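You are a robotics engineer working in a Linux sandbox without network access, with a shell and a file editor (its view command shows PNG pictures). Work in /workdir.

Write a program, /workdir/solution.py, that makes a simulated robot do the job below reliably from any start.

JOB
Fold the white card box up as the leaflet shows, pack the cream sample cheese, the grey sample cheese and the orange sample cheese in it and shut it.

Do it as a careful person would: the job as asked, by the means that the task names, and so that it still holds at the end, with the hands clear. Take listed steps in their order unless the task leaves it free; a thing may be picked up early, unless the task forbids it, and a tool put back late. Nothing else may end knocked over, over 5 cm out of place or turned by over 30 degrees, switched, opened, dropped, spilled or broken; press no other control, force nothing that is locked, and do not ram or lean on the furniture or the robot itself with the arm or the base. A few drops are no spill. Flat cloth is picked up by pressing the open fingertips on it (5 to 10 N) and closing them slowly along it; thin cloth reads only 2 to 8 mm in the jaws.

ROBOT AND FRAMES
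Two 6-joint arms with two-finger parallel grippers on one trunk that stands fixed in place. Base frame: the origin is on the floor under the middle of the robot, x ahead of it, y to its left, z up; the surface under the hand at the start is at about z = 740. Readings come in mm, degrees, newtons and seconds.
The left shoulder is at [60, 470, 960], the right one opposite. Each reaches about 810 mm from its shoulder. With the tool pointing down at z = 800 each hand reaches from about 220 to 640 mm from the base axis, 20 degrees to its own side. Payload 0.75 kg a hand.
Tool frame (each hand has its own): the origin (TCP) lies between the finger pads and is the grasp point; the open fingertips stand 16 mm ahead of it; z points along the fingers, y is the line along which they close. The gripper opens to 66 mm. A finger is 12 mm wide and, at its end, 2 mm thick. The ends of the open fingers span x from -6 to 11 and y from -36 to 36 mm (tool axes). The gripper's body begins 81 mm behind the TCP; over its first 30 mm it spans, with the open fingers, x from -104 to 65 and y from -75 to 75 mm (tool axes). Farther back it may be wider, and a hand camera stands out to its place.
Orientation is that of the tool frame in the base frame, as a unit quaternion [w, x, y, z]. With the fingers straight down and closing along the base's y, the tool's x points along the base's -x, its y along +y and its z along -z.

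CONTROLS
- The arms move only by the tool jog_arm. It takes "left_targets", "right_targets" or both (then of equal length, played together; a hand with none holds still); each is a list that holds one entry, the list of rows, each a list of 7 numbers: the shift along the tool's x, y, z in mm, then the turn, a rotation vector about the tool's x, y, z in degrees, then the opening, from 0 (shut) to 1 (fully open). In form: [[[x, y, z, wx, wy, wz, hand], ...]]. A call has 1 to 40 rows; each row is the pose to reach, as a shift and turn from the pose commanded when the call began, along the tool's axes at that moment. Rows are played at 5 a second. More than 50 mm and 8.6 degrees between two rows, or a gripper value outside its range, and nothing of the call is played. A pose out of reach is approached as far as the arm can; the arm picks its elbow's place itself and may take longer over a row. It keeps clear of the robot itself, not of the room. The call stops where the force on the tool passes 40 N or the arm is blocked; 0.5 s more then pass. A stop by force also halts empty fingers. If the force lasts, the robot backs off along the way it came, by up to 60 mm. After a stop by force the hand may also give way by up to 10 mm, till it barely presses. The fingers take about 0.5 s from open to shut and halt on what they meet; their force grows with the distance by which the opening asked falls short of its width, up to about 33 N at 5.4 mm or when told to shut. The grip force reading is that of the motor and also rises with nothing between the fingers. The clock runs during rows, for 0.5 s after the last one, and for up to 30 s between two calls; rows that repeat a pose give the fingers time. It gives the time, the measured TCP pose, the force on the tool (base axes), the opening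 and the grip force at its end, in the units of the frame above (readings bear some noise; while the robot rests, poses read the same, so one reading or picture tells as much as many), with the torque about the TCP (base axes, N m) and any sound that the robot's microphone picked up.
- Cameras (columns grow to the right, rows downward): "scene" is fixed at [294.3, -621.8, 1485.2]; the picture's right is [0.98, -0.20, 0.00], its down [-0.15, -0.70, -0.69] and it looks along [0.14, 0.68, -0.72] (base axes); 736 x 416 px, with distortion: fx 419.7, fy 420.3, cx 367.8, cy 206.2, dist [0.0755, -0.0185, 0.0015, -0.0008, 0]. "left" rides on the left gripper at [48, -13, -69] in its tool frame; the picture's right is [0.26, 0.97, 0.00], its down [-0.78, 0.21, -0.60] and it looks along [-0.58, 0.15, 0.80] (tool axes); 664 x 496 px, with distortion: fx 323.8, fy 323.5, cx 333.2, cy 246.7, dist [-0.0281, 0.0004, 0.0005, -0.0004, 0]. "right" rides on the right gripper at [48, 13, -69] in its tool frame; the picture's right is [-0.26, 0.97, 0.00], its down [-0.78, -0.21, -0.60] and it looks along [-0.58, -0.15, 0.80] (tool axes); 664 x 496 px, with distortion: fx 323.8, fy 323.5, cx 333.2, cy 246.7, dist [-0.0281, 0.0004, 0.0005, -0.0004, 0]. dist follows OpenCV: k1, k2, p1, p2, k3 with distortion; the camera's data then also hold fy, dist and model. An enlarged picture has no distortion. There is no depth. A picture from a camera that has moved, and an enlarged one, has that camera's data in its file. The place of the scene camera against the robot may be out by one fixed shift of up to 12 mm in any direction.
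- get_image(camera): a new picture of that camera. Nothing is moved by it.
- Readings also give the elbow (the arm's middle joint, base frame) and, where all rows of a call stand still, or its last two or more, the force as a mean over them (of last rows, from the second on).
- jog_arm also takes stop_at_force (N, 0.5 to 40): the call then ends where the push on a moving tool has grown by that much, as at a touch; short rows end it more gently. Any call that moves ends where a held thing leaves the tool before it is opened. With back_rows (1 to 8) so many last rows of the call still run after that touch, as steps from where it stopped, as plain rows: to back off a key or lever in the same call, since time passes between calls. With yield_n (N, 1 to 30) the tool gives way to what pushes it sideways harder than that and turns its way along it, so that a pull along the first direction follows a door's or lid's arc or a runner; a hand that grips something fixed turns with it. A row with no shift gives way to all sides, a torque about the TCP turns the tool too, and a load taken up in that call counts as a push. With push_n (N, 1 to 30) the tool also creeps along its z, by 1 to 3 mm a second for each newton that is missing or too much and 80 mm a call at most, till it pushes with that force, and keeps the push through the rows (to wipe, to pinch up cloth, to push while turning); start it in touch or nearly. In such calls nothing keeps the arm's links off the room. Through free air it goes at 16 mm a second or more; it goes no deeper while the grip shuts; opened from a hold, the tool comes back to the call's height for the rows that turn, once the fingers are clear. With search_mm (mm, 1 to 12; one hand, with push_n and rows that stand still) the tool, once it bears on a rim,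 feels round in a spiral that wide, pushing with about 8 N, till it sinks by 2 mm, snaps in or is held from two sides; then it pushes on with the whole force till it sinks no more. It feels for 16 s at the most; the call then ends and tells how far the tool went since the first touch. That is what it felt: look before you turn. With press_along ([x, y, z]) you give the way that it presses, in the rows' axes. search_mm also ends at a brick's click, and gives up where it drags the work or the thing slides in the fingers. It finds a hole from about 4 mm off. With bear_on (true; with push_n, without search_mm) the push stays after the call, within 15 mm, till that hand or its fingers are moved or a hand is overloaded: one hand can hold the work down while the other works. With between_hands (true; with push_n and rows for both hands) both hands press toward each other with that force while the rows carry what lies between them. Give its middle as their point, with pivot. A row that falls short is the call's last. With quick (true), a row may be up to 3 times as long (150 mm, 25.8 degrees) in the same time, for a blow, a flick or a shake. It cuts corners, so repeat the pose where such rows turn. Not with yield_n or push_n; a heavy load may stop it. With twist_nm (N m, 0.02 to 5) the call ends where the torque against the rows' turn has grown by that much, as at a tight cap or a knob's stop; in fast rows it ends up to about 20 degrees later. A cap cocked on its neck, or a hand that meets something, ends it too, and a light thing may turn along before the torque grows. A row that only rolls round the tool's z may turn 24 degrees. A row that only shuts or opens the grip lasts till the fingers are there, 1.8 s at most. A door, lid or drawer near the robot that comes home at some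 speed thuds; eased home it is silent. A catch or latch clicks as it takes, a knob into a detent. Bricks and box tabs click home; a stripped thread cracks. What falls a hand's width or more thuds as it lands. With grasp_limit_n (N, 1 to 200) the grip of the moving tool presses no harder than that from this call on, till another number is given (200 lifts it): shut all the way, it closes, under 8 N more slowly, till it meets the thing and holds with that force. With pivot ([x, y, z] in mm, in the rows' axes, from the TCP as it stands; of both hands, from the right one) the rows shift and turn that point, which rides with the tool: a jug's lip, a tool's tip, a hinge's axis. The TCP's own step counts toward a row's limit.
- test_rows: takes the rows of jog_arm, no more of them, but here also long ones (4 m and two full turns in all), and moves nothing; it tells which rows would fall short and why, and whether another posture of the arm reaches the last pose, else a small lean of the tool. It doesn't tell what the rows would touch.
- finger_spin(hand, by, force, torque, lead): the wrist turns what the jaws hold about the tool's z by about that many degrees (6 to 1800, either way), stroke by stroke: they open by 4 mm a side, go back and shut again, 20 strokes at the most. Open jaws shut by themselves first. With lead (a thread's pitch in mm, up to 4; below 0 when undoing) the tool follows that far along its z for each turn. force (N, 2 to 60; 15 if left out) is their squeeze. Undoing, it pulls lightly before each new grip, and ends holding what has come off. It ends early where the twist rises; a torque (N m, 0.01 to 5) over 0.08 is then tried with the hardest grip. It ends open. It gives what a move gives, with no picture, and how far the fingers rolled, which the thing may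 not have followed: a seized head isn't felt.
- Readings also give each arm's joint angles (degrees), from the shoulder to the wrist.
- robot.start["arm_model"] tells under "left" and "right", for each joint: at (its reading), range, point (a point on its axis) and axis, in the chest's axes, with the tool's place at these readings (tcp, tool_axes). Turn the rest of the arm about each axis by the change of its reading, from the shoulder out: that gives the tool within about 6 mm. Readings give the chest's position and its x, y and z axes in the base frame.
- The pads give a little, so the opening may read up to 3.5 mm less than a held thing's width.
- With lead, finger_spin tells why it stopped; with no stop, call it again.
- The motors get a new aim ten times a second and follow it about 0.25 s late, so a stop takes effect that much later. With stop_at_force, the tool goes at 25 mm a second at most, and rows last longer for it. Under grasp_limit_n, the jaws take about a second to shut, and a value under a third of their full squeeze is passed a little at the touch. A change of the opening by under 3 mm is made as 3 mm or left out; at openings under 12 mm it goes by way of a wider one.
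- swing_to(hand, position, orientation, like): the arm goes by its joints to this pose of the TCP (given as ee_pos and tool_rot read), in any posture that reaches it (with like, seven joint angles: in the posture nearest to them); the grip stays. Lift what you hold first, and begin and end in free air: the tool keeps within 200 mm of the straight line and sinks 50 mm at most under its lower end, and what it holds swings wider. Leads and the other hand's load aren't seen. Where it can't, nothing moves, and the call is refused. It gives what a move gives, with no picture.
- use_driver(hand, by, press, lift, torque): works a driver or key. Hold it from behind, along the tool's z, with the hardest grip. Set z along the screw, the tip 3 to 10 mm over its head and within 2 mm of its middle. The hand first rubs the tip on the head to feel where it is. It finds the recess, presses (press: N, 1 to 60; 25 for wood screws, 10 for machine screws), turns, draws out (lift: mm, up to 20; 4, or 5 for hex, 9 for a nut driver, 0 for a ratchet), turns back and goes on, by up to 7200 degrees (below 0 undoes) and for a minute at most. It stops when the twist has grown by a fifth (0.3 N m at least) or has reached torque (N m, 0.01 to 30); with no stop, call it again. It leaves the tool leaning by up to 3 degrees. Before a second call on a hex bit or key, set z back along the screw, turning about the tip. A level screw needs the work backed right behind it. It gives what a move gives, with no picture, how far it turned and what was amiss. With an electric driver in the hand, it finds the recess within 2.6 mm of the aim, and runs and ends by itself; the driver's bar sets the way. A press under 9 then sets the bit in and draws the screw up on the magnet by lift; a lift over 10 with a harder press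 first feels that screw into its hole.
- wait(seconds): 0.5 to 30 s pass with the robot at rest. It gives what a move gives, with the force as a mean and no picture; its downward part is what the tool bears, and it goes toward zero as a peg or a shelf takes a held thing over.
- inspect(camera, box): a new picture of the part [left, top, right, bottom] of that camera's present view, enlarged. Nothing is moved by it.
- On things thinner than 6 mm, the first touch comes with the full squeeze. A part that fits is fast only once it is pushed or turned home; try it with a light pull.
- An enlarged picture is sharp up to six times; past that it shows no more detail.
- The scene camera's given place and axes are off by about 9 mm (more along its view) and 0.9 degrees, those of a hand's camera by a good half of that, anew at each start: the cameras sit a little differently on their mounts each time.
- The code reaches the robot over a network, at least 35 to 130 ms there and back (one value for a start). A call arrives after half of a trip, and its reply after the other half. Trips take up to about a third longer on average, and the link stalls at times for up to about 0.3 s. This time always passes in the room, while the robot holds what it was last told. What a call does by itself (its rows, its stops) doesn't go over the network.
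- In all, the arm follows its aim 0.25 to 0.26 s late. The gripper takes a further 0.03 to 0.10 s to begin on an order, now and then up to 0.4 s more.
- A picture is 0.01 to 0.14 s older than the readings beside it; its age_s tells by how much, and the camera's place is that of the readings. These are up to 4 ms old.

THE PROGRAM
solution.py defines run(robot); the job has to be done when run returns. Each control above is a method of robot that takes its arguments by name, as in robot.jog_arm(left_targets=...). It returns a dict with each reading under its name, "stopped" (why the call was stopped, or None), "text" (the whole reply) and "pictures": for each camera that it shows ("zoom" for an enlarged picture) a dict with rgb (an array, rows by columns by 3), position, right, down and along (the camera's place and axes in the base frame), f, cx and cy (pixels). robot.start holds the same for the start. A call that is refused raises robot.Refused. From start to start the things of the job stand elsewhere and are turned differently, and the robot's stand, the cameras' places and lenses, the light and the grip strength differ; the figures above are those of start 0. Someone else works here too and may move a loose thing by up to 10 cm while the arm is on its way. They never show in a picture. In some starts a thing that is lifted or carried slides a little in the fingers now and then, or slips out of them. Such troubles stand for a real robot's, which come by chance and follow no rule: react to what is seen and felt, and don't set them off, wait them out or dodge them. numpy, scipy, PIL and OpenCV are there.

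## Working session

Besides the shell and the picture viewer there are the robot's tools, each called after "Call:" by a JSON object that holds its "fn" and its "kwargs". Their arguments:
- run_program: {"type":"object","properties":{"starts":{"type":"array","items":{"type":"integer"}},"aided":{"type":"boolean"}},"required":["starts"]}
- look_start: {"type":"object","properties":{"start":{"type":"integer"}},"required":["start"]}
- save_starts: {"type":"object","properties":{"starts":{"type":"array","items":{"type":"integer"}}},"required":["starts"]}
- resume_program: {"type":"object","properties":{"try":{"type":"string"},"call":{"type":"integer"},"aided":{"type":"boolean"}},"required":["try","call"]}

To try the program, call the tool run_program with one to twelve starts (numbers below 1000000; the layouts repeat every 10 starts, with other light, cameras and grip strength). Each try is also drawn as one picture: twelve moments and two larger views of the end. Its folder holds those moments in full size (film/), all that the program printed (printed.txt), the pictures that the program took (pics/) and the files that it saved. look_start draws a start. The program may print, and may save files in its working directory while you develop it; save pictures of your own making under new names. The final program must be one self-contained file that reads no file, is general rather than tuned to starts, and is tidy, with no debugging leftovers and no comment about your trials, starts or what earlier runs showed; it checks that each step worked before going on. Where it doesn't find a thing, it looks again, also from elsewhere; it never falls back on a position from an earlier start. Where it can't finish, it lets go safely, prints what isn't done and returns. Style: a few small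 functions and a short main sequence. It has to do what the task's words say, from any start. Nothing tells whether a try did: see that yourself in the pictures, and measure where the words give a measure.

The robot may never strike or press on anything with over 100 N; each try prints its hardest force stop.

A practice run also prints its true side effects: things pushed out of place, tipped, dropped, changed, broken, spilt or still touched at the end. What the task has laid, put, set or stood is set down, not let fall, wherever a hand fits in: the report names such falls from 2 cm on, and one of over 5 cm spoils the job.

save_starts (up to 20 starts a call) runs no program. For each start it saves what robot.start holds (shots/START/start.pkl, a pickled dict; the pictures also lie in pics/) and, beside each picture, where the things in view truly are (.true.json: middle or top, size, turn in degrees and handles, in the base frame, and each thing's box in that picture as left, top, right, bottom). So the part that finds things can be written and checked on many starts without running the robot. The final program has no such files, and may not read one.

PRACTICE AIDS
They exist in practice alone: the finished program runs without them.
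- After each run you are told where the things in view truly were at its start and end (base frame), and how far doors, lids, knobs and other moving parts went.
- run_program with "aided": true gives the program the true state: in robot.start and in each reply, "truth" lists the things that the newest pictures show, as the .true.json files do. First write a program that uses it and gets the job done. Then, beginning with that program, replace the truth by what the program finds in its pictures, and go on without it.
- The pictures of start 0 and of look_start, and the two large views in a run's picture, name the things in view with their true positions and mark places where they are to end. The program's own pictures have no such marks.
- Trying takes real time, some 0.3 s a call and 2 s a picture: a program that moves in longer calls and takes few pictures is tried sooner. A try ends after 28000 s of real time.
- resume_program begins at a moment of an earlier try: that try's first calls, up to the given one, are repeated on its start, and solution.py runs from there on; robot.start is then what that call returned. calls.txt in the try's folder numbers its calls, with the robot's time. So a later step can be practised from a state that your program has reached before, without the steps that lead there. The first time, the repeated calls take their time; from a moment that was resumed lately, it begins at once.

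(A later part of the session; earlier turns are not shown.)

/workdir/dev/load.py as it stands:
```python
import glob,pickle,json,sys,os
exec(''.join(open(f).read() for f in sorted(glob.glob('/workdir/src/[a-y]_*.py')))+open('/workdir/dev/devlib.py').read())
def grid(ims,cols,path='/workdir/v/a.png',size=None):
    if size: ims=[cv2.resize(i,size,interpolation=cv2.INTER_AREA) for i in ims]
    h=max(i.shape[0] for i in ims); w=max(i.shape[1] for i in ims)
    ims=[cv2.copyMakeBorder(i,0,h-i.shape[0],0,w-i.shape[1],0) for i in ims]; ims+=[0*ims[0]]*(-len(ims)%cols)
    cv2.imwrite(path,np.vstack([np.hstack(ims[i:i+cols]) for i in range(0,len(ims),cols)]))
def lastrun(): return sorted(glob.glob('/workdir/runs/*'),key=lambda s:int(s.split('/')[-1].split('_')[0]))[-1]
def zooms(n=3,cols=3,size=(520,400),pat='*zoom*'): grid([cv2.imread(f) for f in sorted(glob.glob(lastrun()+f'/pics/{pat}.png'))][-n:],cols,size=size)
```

```bash
cd /workdir; cat > dev/g.py <<'EOF'
import sys
from PIL import Image, ImageDraw
d=sys.argv[1]; names=sys.argv[2:]
W,H=443,331; n=3
out=Image.new("RGB",(W*n,H*((len(names)+n-1)//n)))
for k,p in enumerate(names):
    im=Image.open(f"runs/{d}/pics/{p}.png").convert("RGB").resize((W,H))
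    ImageDraw.Draw(im).text((3,3),p,fill=(255,255,0))
    out.paste(im,((k%n)*W,(k//n)*H))
out.save("v/a.png")
EOF
python dev/g.py 072_start200 459_zoom 464_zoom 457_right 515_zoom 510_right 513_right 589_zoom 707_zoom 709_right; cat mk.py; cat dev/f0.py; cat dev/logs.py; cat dev/devlib.py | head -120
```

```text
#!/usr/bin/env python3
"""mk.py experiment.py [checkpoint.pkl]: build a practice solution.py"""
import sys,glob,pickle,base64,zlib
s=''.join(open(f).read() for f in sorted(glob.glob('/workdir/src/[a-y]_*.py')))+open('/workdir/dev/devlib.py').read()
if len(sys.argv)>2:
    exec(open('/workdir/dev/getck.py').read()); d=getck(sys.argv[2])
    s+='\nBLOB=%r\n'%base64.b64encode(zlib.compress(pickle.dumps(d))).decode(); print('resume at call',d['n'])
else: s+='\nBLOB=None\n'
s+=open(sys.argv[1]).read()
compile(s,'solution.py','exec'); open('/workdir/solution.py','w').write(s)

#!/usr/bin/env python3
"""logs.py RUNsSTART side n0 n1: tip places in the box frame (actual, goal), forces"""
exec(open('/workdir/dev/load.py').read())
r=sys.argv[1].split('s'); f=open(glob.glob(f'/workdir/runs/{int(r[0]):03d}_start{r[1] if len(r)>1 else "*"}')[0]+'/log.pkl','rb')
while 1:
    try: n,v=pickle.load(f)
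    except EOFError: break
    if not int(sys.argv[3])<=n<=int(sys.argv[4]): continue
    d=pickle.loads(v); R=Rig.__new__(Rig); R.state=d['state']; R.reading=d['reading']; R.hands={h:type('H',(),d['hands'][h]) for h in SIDES}
    s=f'{n} '
    for h in SIDES:
        if h[0] not in sys.argv[2]: continue
        M=np.linalg.inv(box_pose(R.state)); w=R.reading[h+'_gripper_width']; J=lambda p: ','.join(f'{v:.0f}' for v in p)
        s+=f"|{h[0]} w{w:.0f} tips {J(apply(M@R.pose(h),(2.5,-w/2-1,16)))} {J(apply(M@R.pose(h),(2.5,w/2+1,16)))} e {J(apply(M@R.pose(h),(2.5,0,16))-apply(M@R.goal(h),(2.5,0,16)))} F {J(R.reading[h+'_ft_force'])} "
    T=R.reading.get('truth') or []; b=[t for t in T if t['name']=='white card box']
    ang={short(TN[t['name'][15:]]):t['now'] for t in T if 'now' in t}
    print(s,J([*b[0]['centre'][:2],b[0]['yaw']%360-180]) if b else '',' '.join(f'{k}={v:.0f}' for k,v in ang.items() if abs(v-LAST.get(k,0))>2),'STOP' if R.reading['stopped'] else ''); LAST.update(ang)

import pickle, base64, zlib, time
np.set_printoptions(precision=2, suppress=True, linewidth=200)
TN={'right side':('side',-1),'left side':('side',1),'right front ear':('front ear',-1),'left front ear':('front ear',1),'right back ear':('back ear',-1),'left back ear':('back ear',1),'right lid wing':('wing',-1),'left lid wing':('wing',1),'front wall':'front','wall top':'rim','inner wall':'inner','back wall':'back','lid':'lid','lid flap':'flap'}
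def short(n): return n if isinstance(n,str) else ''.join(w[0] for w in n[0].split())+'-+'[n[1]>0]
def truth(rig):
    T=list(SEEN.values()) or rig.reading.get('truth') or []
    ang={TN[t['name'][15:]]:t['now'] for t in T if 'now' in t}
    b=[t for t in T if t['name']=='white card box']
    return (None if not b else np.array([*b[0]['centre'],b[0]['tilt'],0,b[0]['yaw']%360-180])),ang
LAST={}; SEEN={}
def tell(rig,tag=''):
    b,ang=truth(rig)
    s=f"[{rig.robot.n}] {tag} t={rig.reading['t']:.0f} {None if b is None else ','.join(f'{v:.0f}' for v in b[[0,1,5]])} "+' '.join(f'{short(k)}={v:.0f}' for k,v in ang.items() if abs(v-LAST.get(k,0))>1.5); LAST.update(ang)
    for h in SIDES:
        e=(rig.pose(h)[:3,3]-rig.goal(h)[:3,3])
        if rig.pose(h)[2,3]<900 and (h,e.round(0).tolist())!=LAST.get(h): s+=f" |{h[0]} {','.join(f'{v:.0f}' for v in e)} F{np.linalg.norm(rig.reading[h+'_ft_force']):.0f} w{rig.reading[h+'_gripper_width']:.0f}"
        LAST[h]=(h,e.round(0).tolist())
    snd=[l for l in rig.reading['text'].split('\n') if not l.startswith(('t:','left_','right_','chest','left joints','right joints'))]
    print(s,*snd)
class Count:
    def __init__(s,r,n=0): s._r=r; s.n=n; s.start=r.start; s.Refused=r.Refused
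    def __getattr__(s,k):
        f=getattr(s._r,k)
        def g(**kw):
            s.n+=1; r=f(**kw)
            if r.get('truth') is not None: SEEN.update({t['name']:t for t in r['truth']})
            return r
        return g
def checkpoint(rig,name=''): logit(rig); print('checkpoint',name,'call',rig.robot.n)
def restore(robot,blob):
    d=pickle.loads(zlib.decompress(base64.b64decode(blob))); rig=Rig(Count(robot,d.pop('n')))
    for h,v in d.pop('hands').items():
        if 'row' not in v: v['row']=np.r_[v['q'],v['opening'],np.zeros(6)]
        rig.hands[h].__dict__.update({k:v[k] for k in('row','command','lag')})
    sc=d.pop('scene0'); sc['rgb']=np.zeros((416,736,3),np.uint8)
    rig.robot.start=dict(robot.start,pictures={'scene':sc}); rig.__dict__.update(d); return rig
def keep(view,name):
    pickle.dump((view.name,view.lens,view.q),open(f'view_{name}.pkl','wb'))
def B(rig,u,v,h): return apply(box_pose(rig.state),(u,v,h))
def Bd(rig,d): return box_pose(rig.state)[:3,:3]@np.array(d,float)
def snap(rig,r=170,mid=(0,0,20)): return rig.scene_view(B(rig,*mid),r)
def relocate(rig,search=False):
    v=rig.scene_view(B(rig,0,-70,0),260); b,ang=truth(rig)
    for k,a in ang.items(): rig.state['folds'][FOLDS.index(k)]=a
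    if search: rig.state=search_box(rig.state,v,40,12)
    rig.state,_=fit(rig.state,[v],{'box':BOX_LOOSE}); print('located',rig.state['box'],agreement(rig.state,[v]))
DRY=False
def shot(*a,**k): pass
def setf(rig,name,a): rig.state['folds'][FOLDS.index(name)]=a
def grip(rig,h,w,limit=None,rows=3):
    hd=rig.hands[h]; hd.row=hd.row.copy(); hd.row[6]=w
    if DRY: return
    rig.play({h:[(hd.command,w/66)]*rows},**({} if limit is None else {'grasp_limit_n':limit}))
def ang(rig,name): return rig.state['folds'][FOLDS.index(name)] if DRY else truth(rig)[1].get(name,np.nan)
def tipat(rig,h,tip): return apply(np.linalg.inv(box_pose(rig.state)),apply(rig.pose(h),tip)).round(1) if not DRY else 0
LOG={}
def pack(rig):
    d={k:v for k,v in rig.__dict__.items() if k not in('robot','reading','hands')}
    d['hands']={h:dict(rig.hands[h].__dict__) for h in SIDES}; d['n']=rig.robot.n
    d['reading']={k:v for k,v in rig.reading.items() if k!='pictures'}; d['scene0']={k:v for k,v in rig.robot.start['pictures']['scene'].items() if k!='rgb'}
    return pickle.dumps(d)
def logit(rig):
    with open('log.pkl','ab') as f: pickle.dump((rig.robot.n,pack(rig)),f)
_play0=Rig.play
def _logplay(self,aims,*a,**k):
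    try: _play0(self,aims,*a,**k)
    finally: logit(self)
Rig.play=_logplay
_run0=run
def run(robot):
    rig=restore(robot,BLOB) if BLOB else Rig(Count(robot))
    if 'main' not in globals():
        global Rig_
        Rig_=Rig; globals()['Rig']=lambda r:rig
        try: return _run0(robot)
        finally: globals()['Rig']=Rig_
    try: main(rig)
    except Failed as e: print('FAILED',e)
def truebox(rig):
    if DRY: return
    b,a=truth(rig)
    if b is not None: rig.state['box'][[0,1,5]]=b[[0,1,5]]+[2,3,.6]
def A(rig,p,pointing,closing,tip=(3,0,16),w=None,push=(0,0,0)): return Aim(B(rig,*p),Bd(rig,pointing),Bd(rig,closing),tip,w,Bd(rig,push))
QUIET=set()
def note(rig,tag):
    if tag not in QUIET: tell(rig,'  '+tag)
def tipnote(rig,tag,h,st):
    if tag in QUIET: return
    if DRY: return tell(rig,tag)
    w=rig.reading[h+'_gripper_width']; M=np.linalg.inv(st.frame)@rig.pose(h); c=st.aim(0,0,1,0).tip[0]; f=st.facing; b,a=truth(rig)
    print(f'  [{rig.robot.n}] {tag} w={w:.1f} F={rig.reading[h+"_finger_force"]}',apply(M,(c,-f*w/2,16))[[0,2]].round(1),apply(M,(c,f*w/2,16))[[0,2]].round(1),' '.join(f'{short(k)}={v:.0f}' for k,v in a.items() if abs(v-LAST.get(k,0))>1.5))
def held(rig,h,*a,**k):
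    H=Hold(rig,h,*a,**k); H.stance.frame[:3,3]+=apply(rig.goal(h),H.aim().tip)-H.stance.frame[:3,3]; return H
def vdump(views): return [(v.name,{k:(cv2.imencode('.png',x)[1] if k=='rgb' else x) for k,x in v.lens.items()},v.q) for v in views]
def fulltruth(rig):
    b,a=truth(rig); rig.__dict__.setdefault('tf',{}).update(a)
    if b is not None: rig.tb=b
    rig.__dict__.setdefault('tc',{}).update({t['name'].split()[0]:t['centre'] for t in SEEN.values() if 'cheese' in t['name']})
OVERRIDE=False
_cal0,_upd0,_step0,_pack0,_spot0=calibrate,update_box,fold_step,pack_cheese,spot_cheese
def calibrate(rig,camera='scene'):
    _cal0(rig,camera); rig.reading=rig.robot.wait(seconds=.5); fulltruth(rig); rig.off=rig.state['box'][[0,1,5]]-rig.tb[[0,1,5]] if 'tb' in rig.__dict__ else 0
    print('cal off',np.round(rig.off,1))
def update_box(rig,views,expected):
    before=rig.state; ok=_upd0(rig,views,expected); fulltruth(rig); aided='tb' in rig.__dict__ and bool(SEEN)
    tb=rig.tb[[0,1,5]]+rig.off if aided else rig.state['box'][[0,1,5]]
    pickle.dump((vdump(views),before,expected,tb,dict(rig.tf) if aided else dict(zip(FOLDS,rig.state['folds'])),rig.tc,rig.state),open(f'look_{rig.robot.n:03d}.pkl','wb'))
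    e=rig.state['box'][[0,1,5]]-tb; bad={n:rig.tf[n] for n,a in zip(FOLDS,rig.state['folds']) if aided and n in rig.tf and abs(a-rig.tf[n])>13 and n in expected}
    if not ok or abs(e).max()>4 or set(bad)&set(expected): print(f'  [{rig.robot.n}] LOOK',ok,e.round(),'%.2f %d'%agreement(rig.state,views),' '.join(f'{short(n)}:{fold(rig.state,n):.0f}/{a:.0f}' for n,a in bad.items()))
    if aided and OVERRIDE:
        rig.state=with_folds(rig.state,bad); ok=True
        if abs(e).max()>4: rig.state['box']=rig.state['box'].copy(); rig.state['box'][[0,1,5]]=tb
    if not DRY: logit(rig)
    return ok
def fold_step(rig,action,place,angles,lim):
    try: _step0(rig,action,place,angles,lim)
    finally: print(f"[{rig.robot.n}] {','.join(f'{v:.0f}' for v in rig.state['box'][[0,1,5]])}",*(f'{short(n)}={fold(rig.state,n):.0f}'+(f'/{rig.tf[n]:.0f}' if n in rig.__dict__.get('tf',{}) else '') for n in angles),end='; ')
def pack_cheese(rig,name):
    _pack0(rig,name); print(f'[{rig.robot.n}] {name}',*([apply(np.linalg.inv(box_pose(rig.state)),rig.tc[name]).round()] if name in rig.__dict__.get('tc',{}) else []),end='; ')
```

View /workdir/v/a.png

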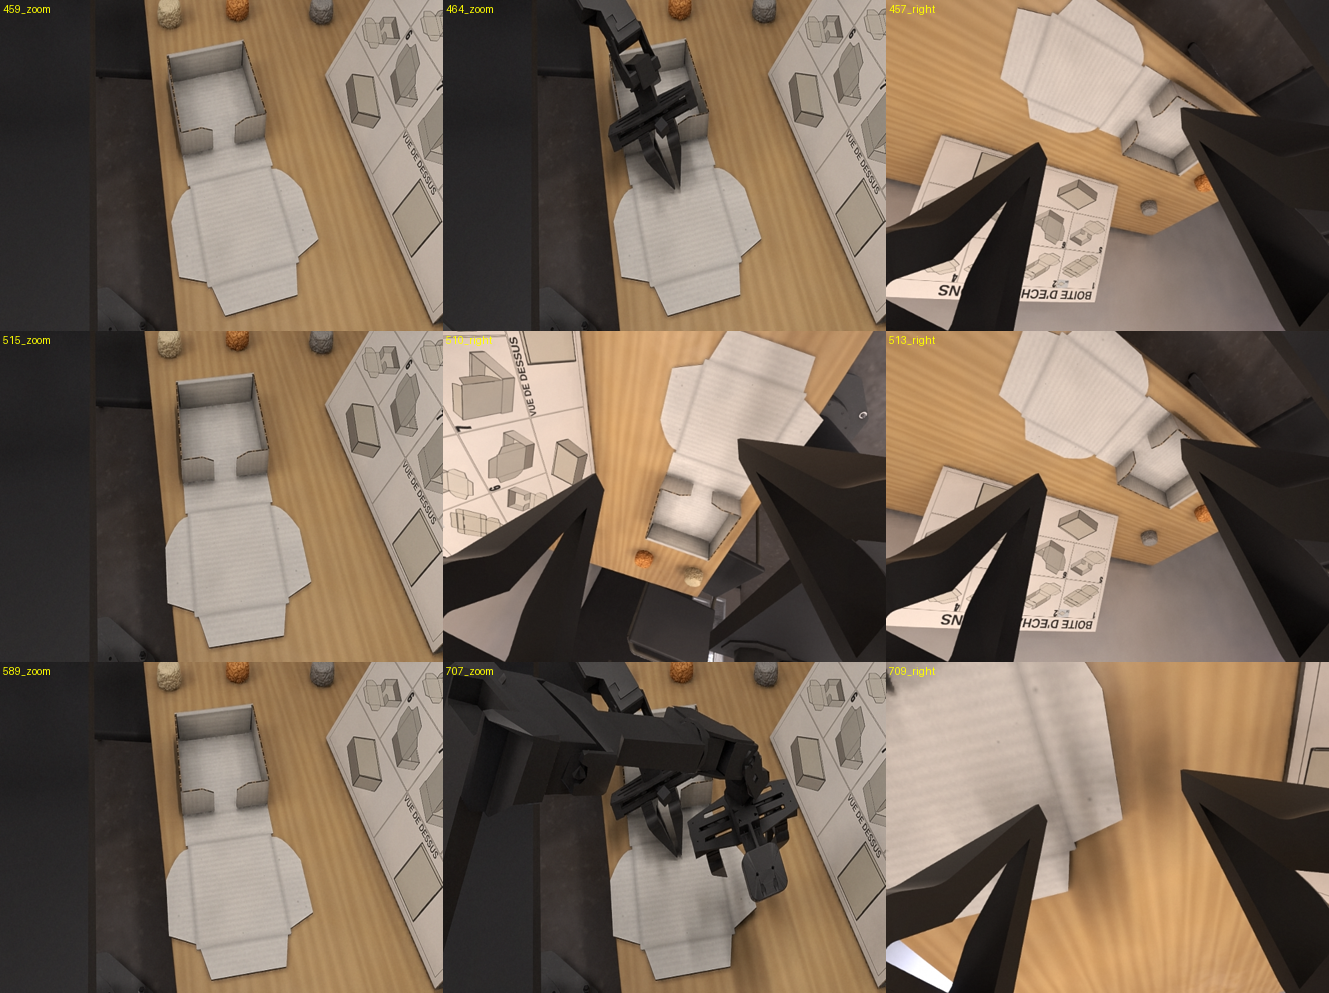

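```bash
cd /workdir; ls -lt --time-style=+%H:%M dev/e*.py dev/f*.py dev/r*.py dev/x*.py | awk '{print $6,$7,$5}' | tac | tr '\n' ';'; echo; ls -ld --time-style=+%d-%H:%M runs/* | awk '{print $7,$6}' | sed 's/runs\///' | awk -F_ '!s[$1]++' | tr '\n' ';'; cat dev/load.py; cat dev/getck.py; cat asm.py
```

```text
20:55 dev/e1.py 1014;21:01 dev/e2.py 2014;21:13 dev/e3.py 268;21:22 dev/e5.py 3650;21:27 dev/e4.py 1050;21:33 dev/e7.py 1516;21:36 dev/e8.py 715;21:56 dev/e6.py 1534;21:58 dev/e9.py 2337;22:05 dev/e10.py 1240;22:08 dev/e11.py 702;22:26 dev/e12.py 1392;23:41 dev/e13.py 1831;23:44 dev/e14.py 2161;23:50 dev/e15.py 912;23:57 dev/e16.py 926;00:01 dev/e17.py 1241;00:33 dev/e20.py 1569;00:37 dev/e21.py 1420;00:42 dev/e19.py 1761;01:08 dev/e18.py 284;01:19 dev/e22.py 1637;01:53 dev/e23.py 1156;02:14 dev/e24.py 1075;02:16 dev/e25.py 809;02:21 dev/e26.py 772;02:29 dev/e27.py 1324;02:38 dev/e28.py 1176;02:50 dev/e29.py 375;02:56 dev/e30.py 316;03:01 dev/e31.py 444;03:08 dev/f1.py 1044;03:55 dev/forces.py 815;04:07 dev/ed.py 315;04:09 dev/f2.py 14;05:00 dev/f3.py 91;05:06 dev/f0.py 1;05:40 dev/roll.py 1301;05:42 dev/reach.py 2266;05:47 dev/x1.py 1118;07:21 dev/r1.py 474;08:15 dev/r2.py 319;08:35 dev/r3.py 627;
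002_start0 23-20:52;003_start0 23-20:54;004_start0 23-20:57;005_start0 23-21:05;006_start0 23-21:15;007_start0 23-21:17;008_start0 23-21:20;009_start0 23-21:21;010_start0 23-21:22;011_start0 23-21:23;012_start0 23-21:28;013_start0 23-21:32;014_start0 23-21:34;015_start0 23-21:37;016_start0 23-21:55;017_start0 23-21:56;018_start0 23-21:57;019_start0 23-22:03;020_start0 23-22:05;021_start0 23-22:07;022_start0 23-22:09;023_start0 23-23:40;024_start0 23-23:43;025_start0 23-23:45;026_start0 23-23:53;027_start0 23-23:59;028_start0 24-00:04;029_start0 24-00:11;030_start0 24-00:28;031_start0 24-00:31;032_start0 24-00:34;033_start0 24-00:35;034_start0 24-00:41;035_start0 24-00:46;036_start0 24-00:51;037_start0 24-01:01;038_start0 24-01:07;039_start0 24-01:10;040_start0 24-01:13;041_start0 24-01:23;042_start0 24-01:58;043_start0 24-02:04;044_start0 24-02:10;045_start0 24-02:12;046_start0 24-02:14;047_start0 24-02:15;048_start0 24-02:20;049_start0 24-02:25;050_start0 24-02:38;051_start0 24-02:42;052_start0 24-02:50;053_start0 24-02:53;054_start0 24-02:58;055_start0 24-03:00;056_start0 24-03:02;057_start8 24-03:26;058_start13 24-03:41;059_start1 24-04:25;060_start3 24-05:06;061_start1 24-05:29;062_start0 24-05:46;063_start0 24-05:47;064_start20 24-05:52;066_start23 24-07:10;067_start23 24-07:21;068_start23 24-07:26;069_start30 24-08:07;070_start31 24-08:32;071_start48 24-08:39;072_start200 24-09:18;import glob,pickle,json,sys,os
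exec(''.join(open(f).read() for f in sorted(glob.glob('/workdir/src/[a-y]_*.py')))+open('/workdir/dev/devlib.py').read())
def grid(ims,cols,path='/workdir/v/a.png',size=None):
    if size: ims=[cv2.resize(i,size,interpolation=cv2.INTER_AREA) for i in ims]
    h=max(i.shape[0] for i in ims); w=max(i.shape[1] for i in ims)
    ims=[cv2.copyMakeBorder(i,0,h-i.shape[0],0,w-i.shape[1],0) for i in ims]; ims+=[0*ims[0]]*(-len(ims)%cols)
    cv2.imwrite(path,np.vstack([np.hstack(ims[i:i+cols]) for i in range(0,len(ims),cols)]))
def lastrun(): return sorted(glob.glob('/workdir/runs/*'),key=lambda s:int(s.split('/')[-1].split('_')[0]))[-1]
def zooms(n=3,cols=3,size=(520,400),pat='*zoom*'): grid([cv2.imread(f) for f in sorted(glob.glob(lastrun()+f'/pics/{pat}.png'))][-n:],cols,size=size)
import pickle,glob
def getck(spec):
    """'runs/x/ck.pkl' or 'RUN:CALL'"""
    if spec.endswith('.pkl'): d=pickle.load(open(spec,'rb'))
    else:
        r,n=spec.split(':'); f=open(glob.glob(f"/workdir/runs/{int(r.split(chr(115))[0]):03d}_start{r.split(chr(115))[1] if chr(115) in r else chr(42)}")[0]+'/log.pkl','rb'); L={}
        try:
            while 1: k,v=pickle.load(f); L[k]=v
        except EOFError: pass
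        n=int(n); d=pickle.loads(L[max(k for k in L if k<=n)]); d['n']=n
        if n not in L and max(L)>n: d['state']=pickle.loads(L[min(k for k in L if k>n)])['state']
    d['scene0'].pop('rgb',None); return d
#!/usr/bin/env python3
"""assemble the final solution.py"""
import glob,re
parts=[open(f).read().strip('\n') for f in sorted(glob.glob('/workdir/src/[a-y]_*.py'))]
s=re.sub(r'\n{4,}','\n\n\n','\n\n\n'.join(parts))+'\n'
compile(s,'solution.py','exec'); open('/workdir/solution.py','w').write(s)
print(len(s.split('\n')),'lines; too long:',[(i+1,len(l)) for i,l in enumerate(s.split('\n')) if len(l)>120])
```

```bash
cd /workdir; grep -il "front" dev/e*.py | tr '\n' ' '; for r in runs/0{1,2}*; do echo "== $r: $(grep -oE '(front|rim|inner|fw|wt|iw)[ =][-0-9.]+' $r/printed.txt | tail -22 | tr '\n' ' ' | cut -c1-260)"; done
```

```text
dev/e11.py dev/e17.py dev/e18.py dev/e19.py dev/e21.py dev/e22.py dev/e23.py dev/e24.py dev/e25.py dev/e26.py dev/e27.py dev/e30.py dev/e31.py == runs/010_start0: 
== runs/011_start0: 
== runs/012_start0: 
== runs/013_start0: 
== runs/014_start0: 
== runs/015_start0: 
== runs/016_start0: 
== runs/017_start0: 
== runs/018_start0: 
== runs/019_start0: 
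== runs/020_start0: 
== runs/021_start0: 
== runs/022_start0: 
== runs/023_start0: rim=1 
== runs/024_start0: 
== runs/025_start0: 
== runs/026_start0: rim=1 rim=1 front=1 front=1 front=1 front=1 front=1 front=1 
== runs/027_start0: rim=1 rim=1 rim=1 rim=1 rim=1 rim=1 rim=1 rim=1 rim=1 rim=1 rim=1 rim=1 rim=1 
== runs/028_start0: 
== runs/029_start0: rim=33 front=39 front=53 front=71 inner=16 rim=43 front=81 rim=45 front=89 rim=48 inner=19 front=97 inner=21 rim=53 rim=56 inner=19 rim=60 inner=14 rim=63 inner=10 rim=34 front=64 
```

```bash
cd /workdir; for i in 17 18 19 20 21; do echo "#### e$i"; cat dev/e$i.py; done; for r in 029 030 031 032 033 034; do echo "== $r"; cut -c1-170 runs/${r}_start0/printed.txt | tail -16; done
```

```text
#### e17
def held(rig,h,*a,**k):
    H=Hold(rig,h,*a,**k); H.stance.frame[:3,3]+=apply(rig.goal(h),H.aim().tip)-H.stance.frame[:3,3]; return H
def main(rig):
    if not DRY:
        import re
        for y in (-100,-200,-260,-320,-400):
          for z in (750,790):
            P=[Stance(motion((x,y,z)),5,1).aim(0,0,0,8).pose for x in np.linspace(330,135,40)]; back=np.linalg.inv(rig.hands['right'].command)
            t=rig.robot._r.test_rows(right_targets=[[[*shift_and_turn(back@p).tolist(),.12] for p in P]])['text']; m=re.findall(r'\(row (\d+): ([^;]*)',t)
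            print(y,z,[(330-5*(int(a)-1),b[-30:]) for a,b in m[:1]],end=';')
        print()
    hold=held(rig,'left',(0,45),35,-1); truebox(rig)
    for s in (-1,1):
        fold_ear(hold,'right',s,-1,42,s); setf(rig,('back ear',s),90); tell(rig,'ear'); truebox(rig)
    hold.__exit__(None)
    rig.move(left=[Stance(box_pose(rig.state),-40,1).aim(0,90,0,8,0,130)])
    with Hold(rig,'right',(0,-25),20,1) as hold:
        tell(rig,'hold'); truebox(rig)
        for s in (-1,1):
            fold_ear(hold,'left',s,1,42,s); setf(rig,('front ear',s),90); tell(rig,'ear'); truebox(rig)
        shot(rig); rig.move(left=[Stance(box_pose(rig.state),-15,1).aim(0,90,0,8,0,200)]); snap(rig)
#### e18
def main(rig):
    hold=held(rig,'right',(0,-45),20,1); truebox(rig)
    st=Stance(crease_frame(rig.state,'front'),0,1); raise_front(hold, st); lock_front(hold,st); tell(rig,'done'); hold.__exit__(None)
    rig.move(left=[rest_pose('left')],right=[rest_pose('right')]); snap(rig,130)
#### e19
QUIET|={'beyond','down','squeeze','60','swung','pinched'}
DW=[0,[30,30],[15]]
def dwell(rig):
    for t in DW.pop() or []: rig.reading=rig.robot.wait(seconds=t)
def main(rig):
    hold=held(rig,'left',(0,45),35,-1)
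    if 1:
        truebox(rig)
        pry_up(hold,'right',Stance(crease_frame(rig.state,('side',1)),4,1),49.5,-50,19); truebox(rig)
        sweep(hold,'right',Stance(crease_frame(rig.state,('side',1)),30,1),49.5,-50,12,145); setf(rig,('side',1),72); tell(rig,'far up'); truebox(rig)
        pry_up(hold,'right',Stance(crease_frame(rig.state,('side',-1)),0,-1),49.5,50,12); truebox(rig)
        sweep(hold,'right',Stance(crease_frame(rig.state,('side',-1)),-8,-1),49.5,52,12,145); setf(rig,('side',-1),72); tell(rig,'near up'); truebox(rig)
        for s in (-1,1):
            fold_ear(hold,'right',s,-1,42,s); setf(rig,('back ear',s),90); tell(rig,'ear'); truebox(rig)
    hold.__exit__(None); rig.move(left=[Stance(box_pose(rig.state),-40,1).aim(0,90,0,8,0,130)])
    with Hold(rig,'right',(0,-25),20,1) as hold:
        truebox(rig)
        for s in (-1,1):
            fold_ear(hold,'left',s,1,42,s); setf(rig,('front ear',s),90); tell(rig,'ear'); truebox(rig)
        pry_up(hold,'left',Stance(crease_frame(rig.state,'rim'),-24,1),54.1,-12,15,roll=34); tell(rig,'pried'); truebox(rig)
        st=Stance(crease_frame(rig.state,'front'),0,1)
        sweep(hold,'left',st,103,0,4,82,roll=-15,stiffness=.17,curl=9); tell(rig,'swept'); truebox(rig)
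        st=Stance(crease_frame(rig.state,'front'),0,1)
        raise_front(hold,st); setf(rig,'front',90); setf(rig,'rim',65); setf(rig,'inner',65)
    rig.move(right=[rest_pose('right')]); snap(rig,130)
    lock_front(rig,st); tell(rig,'done'); rig.move(left=[rest_pose('left')]); snap(rig,130)
#### e20
def p1(hold, side, stance, length, y, steps, roll=28, force=16.0, level=-2.3, limit=12, P=2, quick=True):
    def aim(z, turned, width=FULL_OPENING, press=0.0, grip=None):
        return stance.aim(pin, z, -1, width, turned, y, (grip is not None) * shove - press * Z, grip)
    def span(turned):
        return -pin * np.cos(np.radians(turned)) + np.sqrt(length ** 2 - (pin * np.sin(np.radians(turned))) ** 2)
    rig, pin = hold.rig, max(length - 62, -16)
    shove = P * unit((apply(np.linalg.inv(stance.frame), hold.stance.frame[:3, 3]) - (length, y, 0)) * (1, 1, 0))
    rig.move(**{side: [aim(70, 0),aim(14, level)]})
    rig.move(40, **{side: [aim(HALF_CARD, level, press=share * force) for share in (0, 0.5, 1)]})
    tipnote(rig, "down", side, stance)
    hold.against(40, side, [aim(HALF_CARD, level - i / 20, span(0), force, 0) for i in range(3)], {"grasp_limit_n": limit})
    tipnote(rig, "squeeze", side, stance)
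    hold.against(700, side, [aim(HALF_CARD, turned, span(turned), force, 0) for turned in np.linspace(level, roll, steps+1)[1:]],{'quick':quick})
    tipnote(rig, "rolled", side, stance); shot(rig)
    hold.against(80, side, [aim(HALF_CARD, roll, press=force / 3), aim(HALF_CARD, roll), aim(14, roll), aim(70,10)], {"grasp_limit_n": 200})
    tell(rig,'rest'); truebox(rig)
def main(rig):
    hold=held(rig,'left',(0,45),35,-1); truebox(rig)
    p1(hold,'right',Stance(crease_frame(rig.state,('side',1)),4,1),49.5,-50,6,P=11,quick=False)
    p1(hold,'right',Stance(crease_frame(rig.state,('side',-1)),0,-1),49.5,50,6,P=8,limit=16,quick=False)
#### e21
import os
def main(rig):
    rig.state['box'][[0,1,5]]=eval(os.environ['BOX'])
    rig.move(left=[rest_pose('left')],right=[rest_pose('right')])
    rig.move(right=[Stance(box_pose(rig.state),5,1).aim(0,90,0,8,0,-120)]); STAT.clear()
    with Hold(rig,'left',(0,45),35,-1) as hold:
        pry_up(hold,'right',Stance(crease_frame(rig.state,('side',1)),4,1),49.5,-50)
        sweep(hold,'right',Stance(crease_frame(rig.state,('side',1)),30,1),49.5,-50,12,137)
        pry_up(hold,'right',Stance(crease_frame(rig.state,('side',-1)),0,-1),49.5,50)
        sweep(hold,'right',Stance(crease_frame(rig.state,('side',-1)),-8,-1),49.5,52,12,137); out('sides')
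        for s in (-1,1): fold_ear(hold,'right',s,-1,42,s)
        out('bears')
    rig.move(left=[Stance(box_pose(rig.state),-40,1).aim(0,90,0,8,0,130)])
    with Hold(rig,'right',(0,-25),20,1) as hold:
        for s in (-1,1): fold_ear(hold,'left',s,1,42,s)
        out('fears')
        pry_up(hold,'left',Stance(crease_frame(rig.state,'rim'),-24,1),54.1,-12,roll=30); out('fpry')
        st=Stance(crease_frame(rig.state,'front'),0,1)
        sweep(hold,'left',st,103,0,4,82,roll=-15,stiffness=.17,curl=9); out('fsweep')
        raise_front(hold,st)
    rig.move(right=[rest_pose('right')]); lock_front(rig,st); out('lock')
def out(t): print(t,' '.join(f'{k}={v:.0f}' for k,v in STAT.items() if v<20),end='; '); STAT.clear()
def note(*a): pass
def tipnote(*a): pass
== 029
[128]   beyond t=222 box [402 -78 741   0  -5]  |l e[ 1  1 -2] F[-2  1  8] w63 |r e[-2  0  0] F[ 3  3 15] w8
[129]   top t=226 box [402 -78 741   0  -5] inner=23 rim=51 front=45 |l e[4 2 0] F[-10  16   2] w37
[130] swept t=229 box [402 -78 741   0  -5] inner=8 front=18 rim=23 |l e[ 0 -1  1] F[ 0  0 -6] w26
[132]   45 20 t=233 box [402 -78 741   0  -5] inner=11 rim=33 front=39 |l e[ 2 -1  2] F[ 0  3 -6] w12
[133]   60 25 t=234 box [402 -78 741   0  -5] front=53 |l e[2 0 1] F[ 0  3 -6] w12
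[134]   75 32 t=235 box [402 -78 741   0  -5] front=71 |l e[ 1 -4  5] F[-7 10  4] w20
[135]   88 42 t=236 box [402 -78 741   0  -5] inner=16 rim=43 front=81 fe+=94 fe-=95 |l e[ 1 -5  4] F[-7 10  7] w35 |r e[-2  0 -1] F[ 0 -5 18] w8
[136]   92 65 t=237 box [402 -78 741   0  -5] rim=45 front=89 fe+=109 fe-=110 s-=67 s+=68 |l e[ 1 -4  6] F[-5  8  7] w42 |r e[-2  0  0] F[-1 -4 18] w8
[137]   92 90 t=238 box [402 -78 741   0  -5] rim=48 inner=19 front=97 fe+=124 fe-=126 s-=72 s+=73 |l e[ 0 -7  8] F[-5  6  9] w42
[138]   92 110 t=239 box [402 -78 741   0  -5] inner=21 fe+=128 fe-=130 s-=74 s+=75 |l e[ 1 -6 16] F[-12  13  19] w40 |r e[-2  0 -1] F[-3 -1 16] w8
[142]   125 t=246 box [403 -80 741   0  -5] rim=53 fe+=132 fe-=132 s-=76 |l e[ 2 -9 22] F[-11  14  21] w37
[143]   140 t=247 box [404 -81 741   0  -5]  |l e[  4 -12  28] F[-9 13 21] w31
[144]   160 t=248 box [404 -81 741   0  -5] rim=56 inner=19 fe+=135 fe-=136 |l e[  4 -16  35] F[-10  12  23] w23
[145]   172 t=249 box [404 -82 741   0  -5] rim=60 inner=14 |l e[  3 -18  37] F[  6 -12  23] w17
[146]   pinch t=250 box [405 -83 741   0  -5] rim=63 inner=10 |l e[  4 -19  37] F[  7 -13  16] w0
[147] done t=252 box [ 403 -105  741    0   -5] rim=34 front=64 fe+=80 fe-=87 s+=69 s-=70 |l e[ 5  4 -2] F[ 0  1 -7] w30
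== 030
[44] slid t=82 box [403 -72 742   0  -2]  |l e[-1  0 -1] F[ 0  0 -5] w9 |r e[ 1 -2  3] F[-2 -1 -6] w8
[47] hold t=94 box [403 -73 741   0  -2]  |l e[-1  3 -1] F[-3  3 20] w9 |r e[1 1 0] F[-6 -5  1] w8
  [52] rolled w=33.5 F=0.1 [-11.3   2.8] [18.7 17.7] [403. -73.  -2.] 
  [57] rolled w=43.4 F=0.1 [-9.4  2.7] [29.4 22.2] [403. -74.  -3.] s+=7
  [62] rolled w=45.4 F=9.0 [-3.9  3.7] [36.5 24.3] [400. -75.  -5.] s+=37
  [67] rolled w=44.0 F=8.2 [-7.2  3.4] [32.1 23.2] [398. -76.  -6.] s+=45
  [72] rolled w=44.4 F=9.0 [-5.9  3.8] [33.8 23.7] [399. -77.  -7.] s+=42
  [77] rolled w=42.5 F=8.8 [-5.8  4.5] [32.  23.9] [399. -77.  -7.] s+=45
FAILED the edge of a panel could not be lifted
== 031
  [49] down w=66.0 F=0.1 [-8.8  1.9] [57.1  0.2] [403. -73.  -2.] 
  [50] squeeze w=57.8 F=9.9 [-8.7  2. ] [49.   0.2] [403. -73.  -2.] 
  [51] rolled w=36.5 F=0.0 [-11.    2.7] [21.6 19. ] [403. -73.  -2.] 
[52] rest t=102 box [403 -73 741   0  -3]  |l e[-1  2 -1] F[ 1  0 20] w9 |r e[-1 -1 -3] F[-12 -10   1] w66
  [54] down w=66.0 F=0.0 [-11.8   1.8] [54.1 -0.7] [403. -73.  -3.] 
  [55] squeeze w=59.9 F=10.2 [-11.6   2.1] [48.3 -0.4] [403. -73.  -3.] 
  [56] rolled w=45.4 F=0.1 [-12.    2.8] [28.9 22.5] [403. -73.  -3.] s-=2
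[57] rest t=110 box [403 -73 741   0  -3] s-=2 |l e[-1  2  0] F[-5  6 20] w9 |r e[0 1 2] F[ 8  9 -2] w66
== 032
  [49] down w=66.0 F=0.1 [-9.2  1.8] [56.8  0. ] [403. -73.  -2.] 
  [50] squeeze w=57.2 F=7.4 [-8.1  2.5] [49.  -0.5] [403. -73.  -2.] 
  [51] rolled w=52.7 F=8.0 [-10.    3.2] [37.3 25.8] [401. -74.  -4.] s+=33
[52] rest t=103 box [401 -74 741   0  -4] s+=10 |l e[-1  1 -1] F[-4  4 18] w9 |r e[-1 -1 -3] F[-12  -9   0] w66
  [54] down w=65.8 F=1.3 [-11.5   1.7] [54.2 -0.8] [401. -74.  -4.] s+=10
  [55] squeeze w=59.8 F=16.4 [-11.5   1.7] [48.3 -0.8] [401. -74.  -4.] s+=10
  [56] rolled w=55.8 F=14.1 [-10.5   2.6] [39.6 27.2] [401. -74.  -4.] s-=35 s+=10
FAILED the arm was stopped: stopped in row 2 (right hand): the force on the tool passed its limit at 41 N (the readings are from after the stop); the commanded pose is no
== 033
[47] hold t=94 box [403 -73 741   0  -2]  |l e[-1  3 -1] F[-3  3 20] w9 |r e[1 1 0] F[-6 -5  1] w8
  [52] rolled w=33.4 F=0.1 [-21.4   2.9] [ 8.8 17.2] [401. -75.  -4.] s+=6
  [57] rolled w=41.8 F=9.0 [-2.3  5.7] [35. 24.] [399. -76.  -6.] s+=37
[61]   top t=120 box [397 -77 741   0  -7] s+=143 be+=-15 fe+=-15 |l e[-2 -1 -1] F[-4  2 19] w9 |r e[11  0 15] F[ 4 -1 24] w25
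[62] far up t=122 box [397 -77 741   0  -7] s+=73 be+=-5 fe+=-5 |r e[ 1 -3 -4] F[-11  -6   3] w25
  [67] rolled w=56.2 F=12.6 [-12.    2.3] [38.4 27.1] [397. -77.  -7.] s-=36 s+=73 fe+=-5 be+=-5
FAILED the right hand cannot reach [ 287. -110.  765.]
== 034
[44] slid t=82 box [402 -74 742   0   2]  |l e[-1  0 -1] F[ 0  0 -6] w9 |r e[ 2 -3  3] F[-1 -1 -6] w8
  [52] rolled w=32.8 F=0.1 [-19.3   2.7] [10.2 16.8] [400. -77.   0.] s+=7
  [57] rolled w=41.6 F=9.1 [-3.5  5.9] [33.6 24.3] [398. -78.  -2.] s+=38
[61]   top t=120 box [396 -79 741   0  -3] s+=137 be+=-3 fe+=-3 |l e[-3 -2 -1] F[-2 -3 20] w9 |r e[ 0 -1  5] F[12  4  5] w26
[62] dwelt t=151 box [396 -79 741   0  -3] s+=139 be+=-8 fe+=-8 |r e[-1 -1  4] F[6 0 4] w26
[63] far up t=153 box [396 -79 741   0  -3] s+=83 be+=-0 fe+=-0 |r e[ 1 -2 -2] F[-15  -7   1] w26
FAILED the arm was stopped: stopped in row 6 (right hand): the force on the tool passed its limit at 40 N (the readings are from after the stop); the commanded pose is no
```

```bash
cd /workdir; ./mk.py dev/f0.py
```

```text
(no output)
```

Call:
{"fn": "run_program", "kwargs": {"starts": [200,301,302,303,304,305,306,307,308,309], "aided": true}}

```text
start 200: the program ran to its end; ended at 1492 s after 668 calls; force stops 0; side effects: none; picture: runs/073_start200/film.png
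truly, at the start (base frame, mm): white card box middle [449.0, 17.0, 741.0], turned 172.0 degrees; cream sample cheese middle [337.0, 265.0, 759.0], turned 144.0 degrees; white card box inside top [448.0, 15.0, 743.0], turned 172.0 degrees; grey sample cheese middle [674.0, 209.0, 758.0], turned 148.0 degrees; orange sample cheese middle [491.0, 255.0, 757.0], turned -140.0 degrees; white card box right side middle [348.0, 31.0, 741.0], turned to -0.0 degrees (shut 90.0, open 0.0); white card box right back ear middle [334.0, -74.0, 741.0], turned to 0.0 degrees (shut 90.0, open 0.0); white card box right front ear middle [363.0, 137.0, 741.0], turned to -0.0 degrees (shut 90.0, open 0.0); white card box back wall middle [434.0, -89.0, 741.0], turned to -0.0 degrees (shut 90.0, open 0.0); white card box right lid wing middle [330.0, -179.0, 741.0], turned to 0.0 degrees (shut 90.0, open 0.0); white card box inner wall middle [471.0, 177.0, 741.0], turned to 0.0 degrees (shut 90.0, open 0.0); white card box wall top middle [467.0, 149.0, 741.0], turned to -0.0 degrees (shut 90.0, open 0.0); white card box front wall middle [463.0, 122.0, 741.0], turned to -0.0 degrees (shut 90.0, open 0.0); white card box lid middle [420.0, -189.0, 741.0], turned to 0.0 degrees (shut 90.0, open 0.0); white card box left side middle [549.0, 3.0, 741.0], turned to -0.0 degrees (shut 90.0, open 0.0); white card box left back ear middle [534.0, -102.0, 741.0], turned to 0.0 degrees (shut 90.0, open 0.0)
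truly, at the end (base frame, mm): white card box middle [400.0, 29.0, 741.0], turned -177.0 degrees; white card box wall top middle [395.0, 107.0, 790.0], turned to 90.7 degrees (shut 90.0, open 0.0); white card box front wall middle [395.0, 110.0, 766.0], turned to 89.4 degrees (shut 90.0, open 0.0); white card box inner wall middle [395.0, 103.0, 766.0], turned to 88.4 degrees (shut 90.0, open 0.0); white card box lid flap middle [395.0, 99.0, 764.0], turned to 85.0 degrees (shut 90.0, open 0.0); white card box right side middle [323.0, 24.0, 766.0], turned to 89.7 degrees (shut 90.0, open 0.0); white card box right lid wing middle [329.0, 20.0, 768.0], turned to 92.9 degrees (shut 90.0, open 0.0); white card box lid middle [400.0, 22.0, 787.0], turned to 94.8 degrees (shut 90.0, open 0.0); white card box left lid wing middle [471.0, 28.0, 768.0], turned to 92.2 degrees (shut 90.0, open 0.0); white card box left side middle [476.0, 33.0, 766.0], turned to 89.7 degrees (shut 90.0, open 0.0); white card box right back ear middle [355.0, -52.0, 766.0], turned to 90.7 degrees (shut 90.0, open 0.0); white card box back wall middle [405.0, -54.0, 766.0], turned to 87.7 degrees (shut 90.0, open 0.0)
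truly, parts that move: white card box right side turns from 90 (shut) to 0 (open) degrees: -0 at the start, -0 to 147.3 on the way, 89.7 at the end; white card box right back ear turns from 90 (shut) to 0 (open) degrees: 0 at the start, -30.6 to 172 on the way, 90.7 at the end; white card box right front ear turns from 90 (shut) to 0 (open) degrees: -0 at the start, -30.7 to 155.7 on the way, 89.6 at the end; white card box back wall turns from 90 (shut) to 0 (open) degrees: -0 at the start, -0.7 to 90.6 on the way, 87.7 at the end; white card box right lid wing turns from 90 (shut) to 0 (open) degrees: 0 at the start, 0 to 160.7 on the way, 92.9 at the end; white card box inner wall turns from 90 (shut) to 0 (open) degrees: 0 at the start, -0.3 to 103.2 on the way, 88.4 at the end; white card box wall top turns from 90 (shut) to 0 (open) degrees: -0 at the start, -0 to 109.9 on the way, 90.7 at the end; white card box front wall turns from 90 (shut) to 0 (open) degrees: -0 at the start, -0.2 to 91.9 on the way, 89.4 at the end
cal off [3.2 1.3 0.4]
[134] 402,-73,-7 s+=85/85; [189] 408,-73,-1 s-=87/88; [212] 409,-75,-1 be-=90/92; [235] 409,-77,-2 be+=90/91; [258] 409,-77,-2 fe-=81/82; [281] 408,-76,-1 fe+=81/81; [320] 408,-74,-3 rim=64/64 inner=13/12; [351] 409,-72,-3 front=46/48; [384] 411,-73,-3 front=87/89 rim=92/90 inner=96/89; Hitch: the box has moved
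[485] 406,33,2 w+=93/92; [522] 404,32,4 w-=91/93; [554] 405,31,4 flap=57/56; [578] 405,30,4 back=39/40; [602] cream [-32. -28.  20.]; [624] grey [ 26. -28.  20.]; [644] orange [-6. 23. 18.];   [668] LOOK True [-0.  4.  0.] 0.68 1192 
[668] 403,35,4 back=82/88 lid=100/95; The box is folded, packed and shut.

start 301: the program ran to its end; ended at 1418 s after 612 calls; force stops 0; side effects: none; picture: runs/073_start301/film.png
truly, at the start (base frame, mm): white card box middle [393.0, -31.0, 741.0], turned 175.0 degrees; cream sample cheese middle [346.0, 221.0, 759.0], turned -56.0 degrees; white card box inside top [393.0, -32.0, 743.0], turned 175.0 degrees; grey sample cheese middle [591.0, 218.0, 758.0], turned 105.0 degrees; orange sample cheese middle [614.0, 326.0, 757.0], turned -135.0 degrees; white card box right side middle [292.0, -22.0, 741.0], turned to -0.0 degrees (shut 90.0, open 0.0); white card box right back ear middle [284.0, -127.0, 741.0], turned to 0.0 degrees (shut 90.0, open 0.0); white card box back wall middle [384.0, -137.0, 741.0], turned to -0.0 degrees (shut 90.0, open 0.0); white card box right front ear middle [302.0, 85.0, 741.0], turned to -0.0 degrees (shut 90.0, open 0.0); white card box right lid wing middle [285.0, -233.0, 741.0], turned to 0.0 degrees (shut 90.0, open 0.0); white card box front wall middle [402.0, 75.0, 741.0], turned to -0.0 degrees (shut 90.0, open 0.0); white card box lid middle [376.0, -237.0, 741.0], turned to 0.0 degrees (shut 90.0, open 0.0); white card box wall top middle [405.0, 103.0, 741.0], turned to -0.0 degrees (shut 90.0, open 0.0); white card box inner wall middle [407.0, 130.0, 741.0], turned to 0.0 degrees (shut 90.0, open 0.0); white card box left side middle [494.0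, -39.0, 741.0], turned to -0.0 degrees (shut 90.0, open 0.0); white card box left back ear middle [485.0, -145.0, 741.0], turned to 0.0 degrees (shut 90.0, open 0.0)
truly, at the end (base frame, mm): white card box middle [402.0, 26.0, 741.0], turned -175.0 degrees; white card box wall top middle [395.0, 105.0, 791.0], turned to 88.6 degrees (shut 90.0, open 0.0); white card box front wall middle [395.0, 108.0, 766.0], turned to 89.4 degrees (shut 90.0, open 0.0); white card box inner wall middle [396.0, 101.0, 766.0], turned to 90.7 degrees (shut 90.0, open 0.0); white card box lid flap middle [396.0, 97.0, 764.0], turned to 85.0 degrees (shut 90.0, open 0.0); white card box right side middle [326.0, 20.0, 766.0], turned to 89.6 degrees (shut 90.0, open 0.0); white card box right lid wing middle [332.0, 16.0, 768.0], turned to 93.2 degrees (shut 90.0, open 0.0); white card box lid middle [403.0, 20.0, 787.0], turned to 94.6 degrees (shut 90.0, open 0.0); white card box left lid wing middle [472.0, 28.0, 768.0], turned to 95.6 degrees (shut 90.0, open 0.0); white card box left side middle [478.0, 33.0, 766.0], turned to 89.7 degrees (shut 90.0, open 0.0); white card box right back ear middle [360.0, -56.0, 766.0], turned to 89.9 degrees (shut 90.0, open 0.0); white card box back wall middle [409.0, -56.0, 766.0], turned to 87.8 degrees (shut 90.0, open 0.0)
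truly, parts that move: white card box right side turns from 90 (shut) to 0 (open) degrees: -0 at the start, -0 to 146.8 on the way, 89.6 at the end; white card box right back ear turns from 90 (shut) to 0 (open) degrees: 0 at the start, -28 to 172 on the way, 89.9 at the end; white card box back wall turns from 90 (shut) to 0 (open) degrees: -0 at the start, -1.3 to 90.6 on the way, 87.8 at the end; white card box right front ear turns from 90 (shut) to 0 (open) degrees: -0 at the start, -28 to 155.9 on the way, 89.6 at the end; white card box right lid wing turns from 90 (shut) to 0 (open) degrees: 0 at the start, 0 to 161.2 on the way, 93.2 at the end; white card box front wall turns from 90 (shut) to 0 (open) degrees: -0 at the start, -0.2 to 91.8 on the way, 89.4 at the end; white card box lid turns from 90 (shut) to 0 (open) degrees: 0 at the start, -0.3 to 94.6 on the way, 94.6 at the end; white card box wall top turns from 90 (shut) to 0 (open) degrees: -0 at the start, -0 to 110.1 on the way, 88.6 at the end
cal off [1.  0.9 0.1]
[114] 395,-77,-9 s+=86/85; [164] 408,-74,0 s-=87/88; [187] 408,-76,1 be-=90/90; [210] 408,-77,-0 be+=91/91; [233] 409,-75,-0 fe-=82/84; [256] 408,-73,1 fe+=83/84; [295] 407,-72,1 rim=63/64 inner=12/12; [326] 408,-72,1 front=48/48; [361] 410,-73,-0 front=88/89 rim=91/87 inner=93/92; [416] 414,29,-3 w+=97/96; [466] 401,34,5 w-=91/93; [498] 402,32,5 flap=57/57; [522] 403,29,5 back=39/40; [546] cream [-32. -29.  20.]; [566] grey [ 27. -30.  20.]; [588] orange [-3. 23. 18.]; [612] 403,29,5 back=85/88 lid=97/95; The box is folded, packed and shut.

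start 302: the program ran to its end; ended at 1412 s after 587 calls; force stops 0; side effects: none; picture: runs/073_start302/film.png
truly, at the start (base frame, mm): white card box middle [441.0, 24.0, 741.0], turned -162.0 degrees; cream sample cheese middle [352.0, 282.0, 759.0], turned 102.0 degrees; white card box inside top [442.0, 23.0, 743.0], turned -162.0 degrees; grey sample cheese middle [445.0, 251.0, 758.0], turned -130.0 degrees; orange sample cheese middle [605.0, 263.0, 757.0], turned -51.0 degrees; white card box inner wall middle [391.0, 178.0, 741.0], turned to 0.0 degrees (shut 90.0, open 0.0); white card box wall top middle [400.0, 152.0, 741.0], turned to -0.0 degrees (shut 90.0, open 0.0); white card box right side middle [345.0, -7.0, 741.0], turned to -0.0 degrees (shut 90.0, open 0.0); white card box front wall middle [408.0, 125.0, 741.0], turned to -0.0 degrees (shut 90.0, open 0.0); white card box right front ear middle [312.0, 95.0, 741.0], turned to -0.0 degrees (shut 90.0, open 0.0); white card box right back ear middle [378.0, -108.0, 741.0], turned to 0.0 degrees (shut 90.0, open 0.0); white card box left front ear middle [504.0, 158.0, 741.0], turned to -0.0 degrees (shut 90.0, open 0.0); white card box back wall middle [474.0, -77.0, 741.0], turned to -0.0 degrees (shut 90.0, open 0.0); white card box right lid wing middle [421.0, -204.0, 741.0], turned to 0.0 degrees (shut 90.0, open 0.0); white card box left side middle [537.0, 56.0, 741.0], turned to -0.0 degrees (shut 90.0, open 0.0); white card box lid middle [506.0, -173.0, 741.0], turned to 0.0 degrees (shut 90.0, open 0.0)
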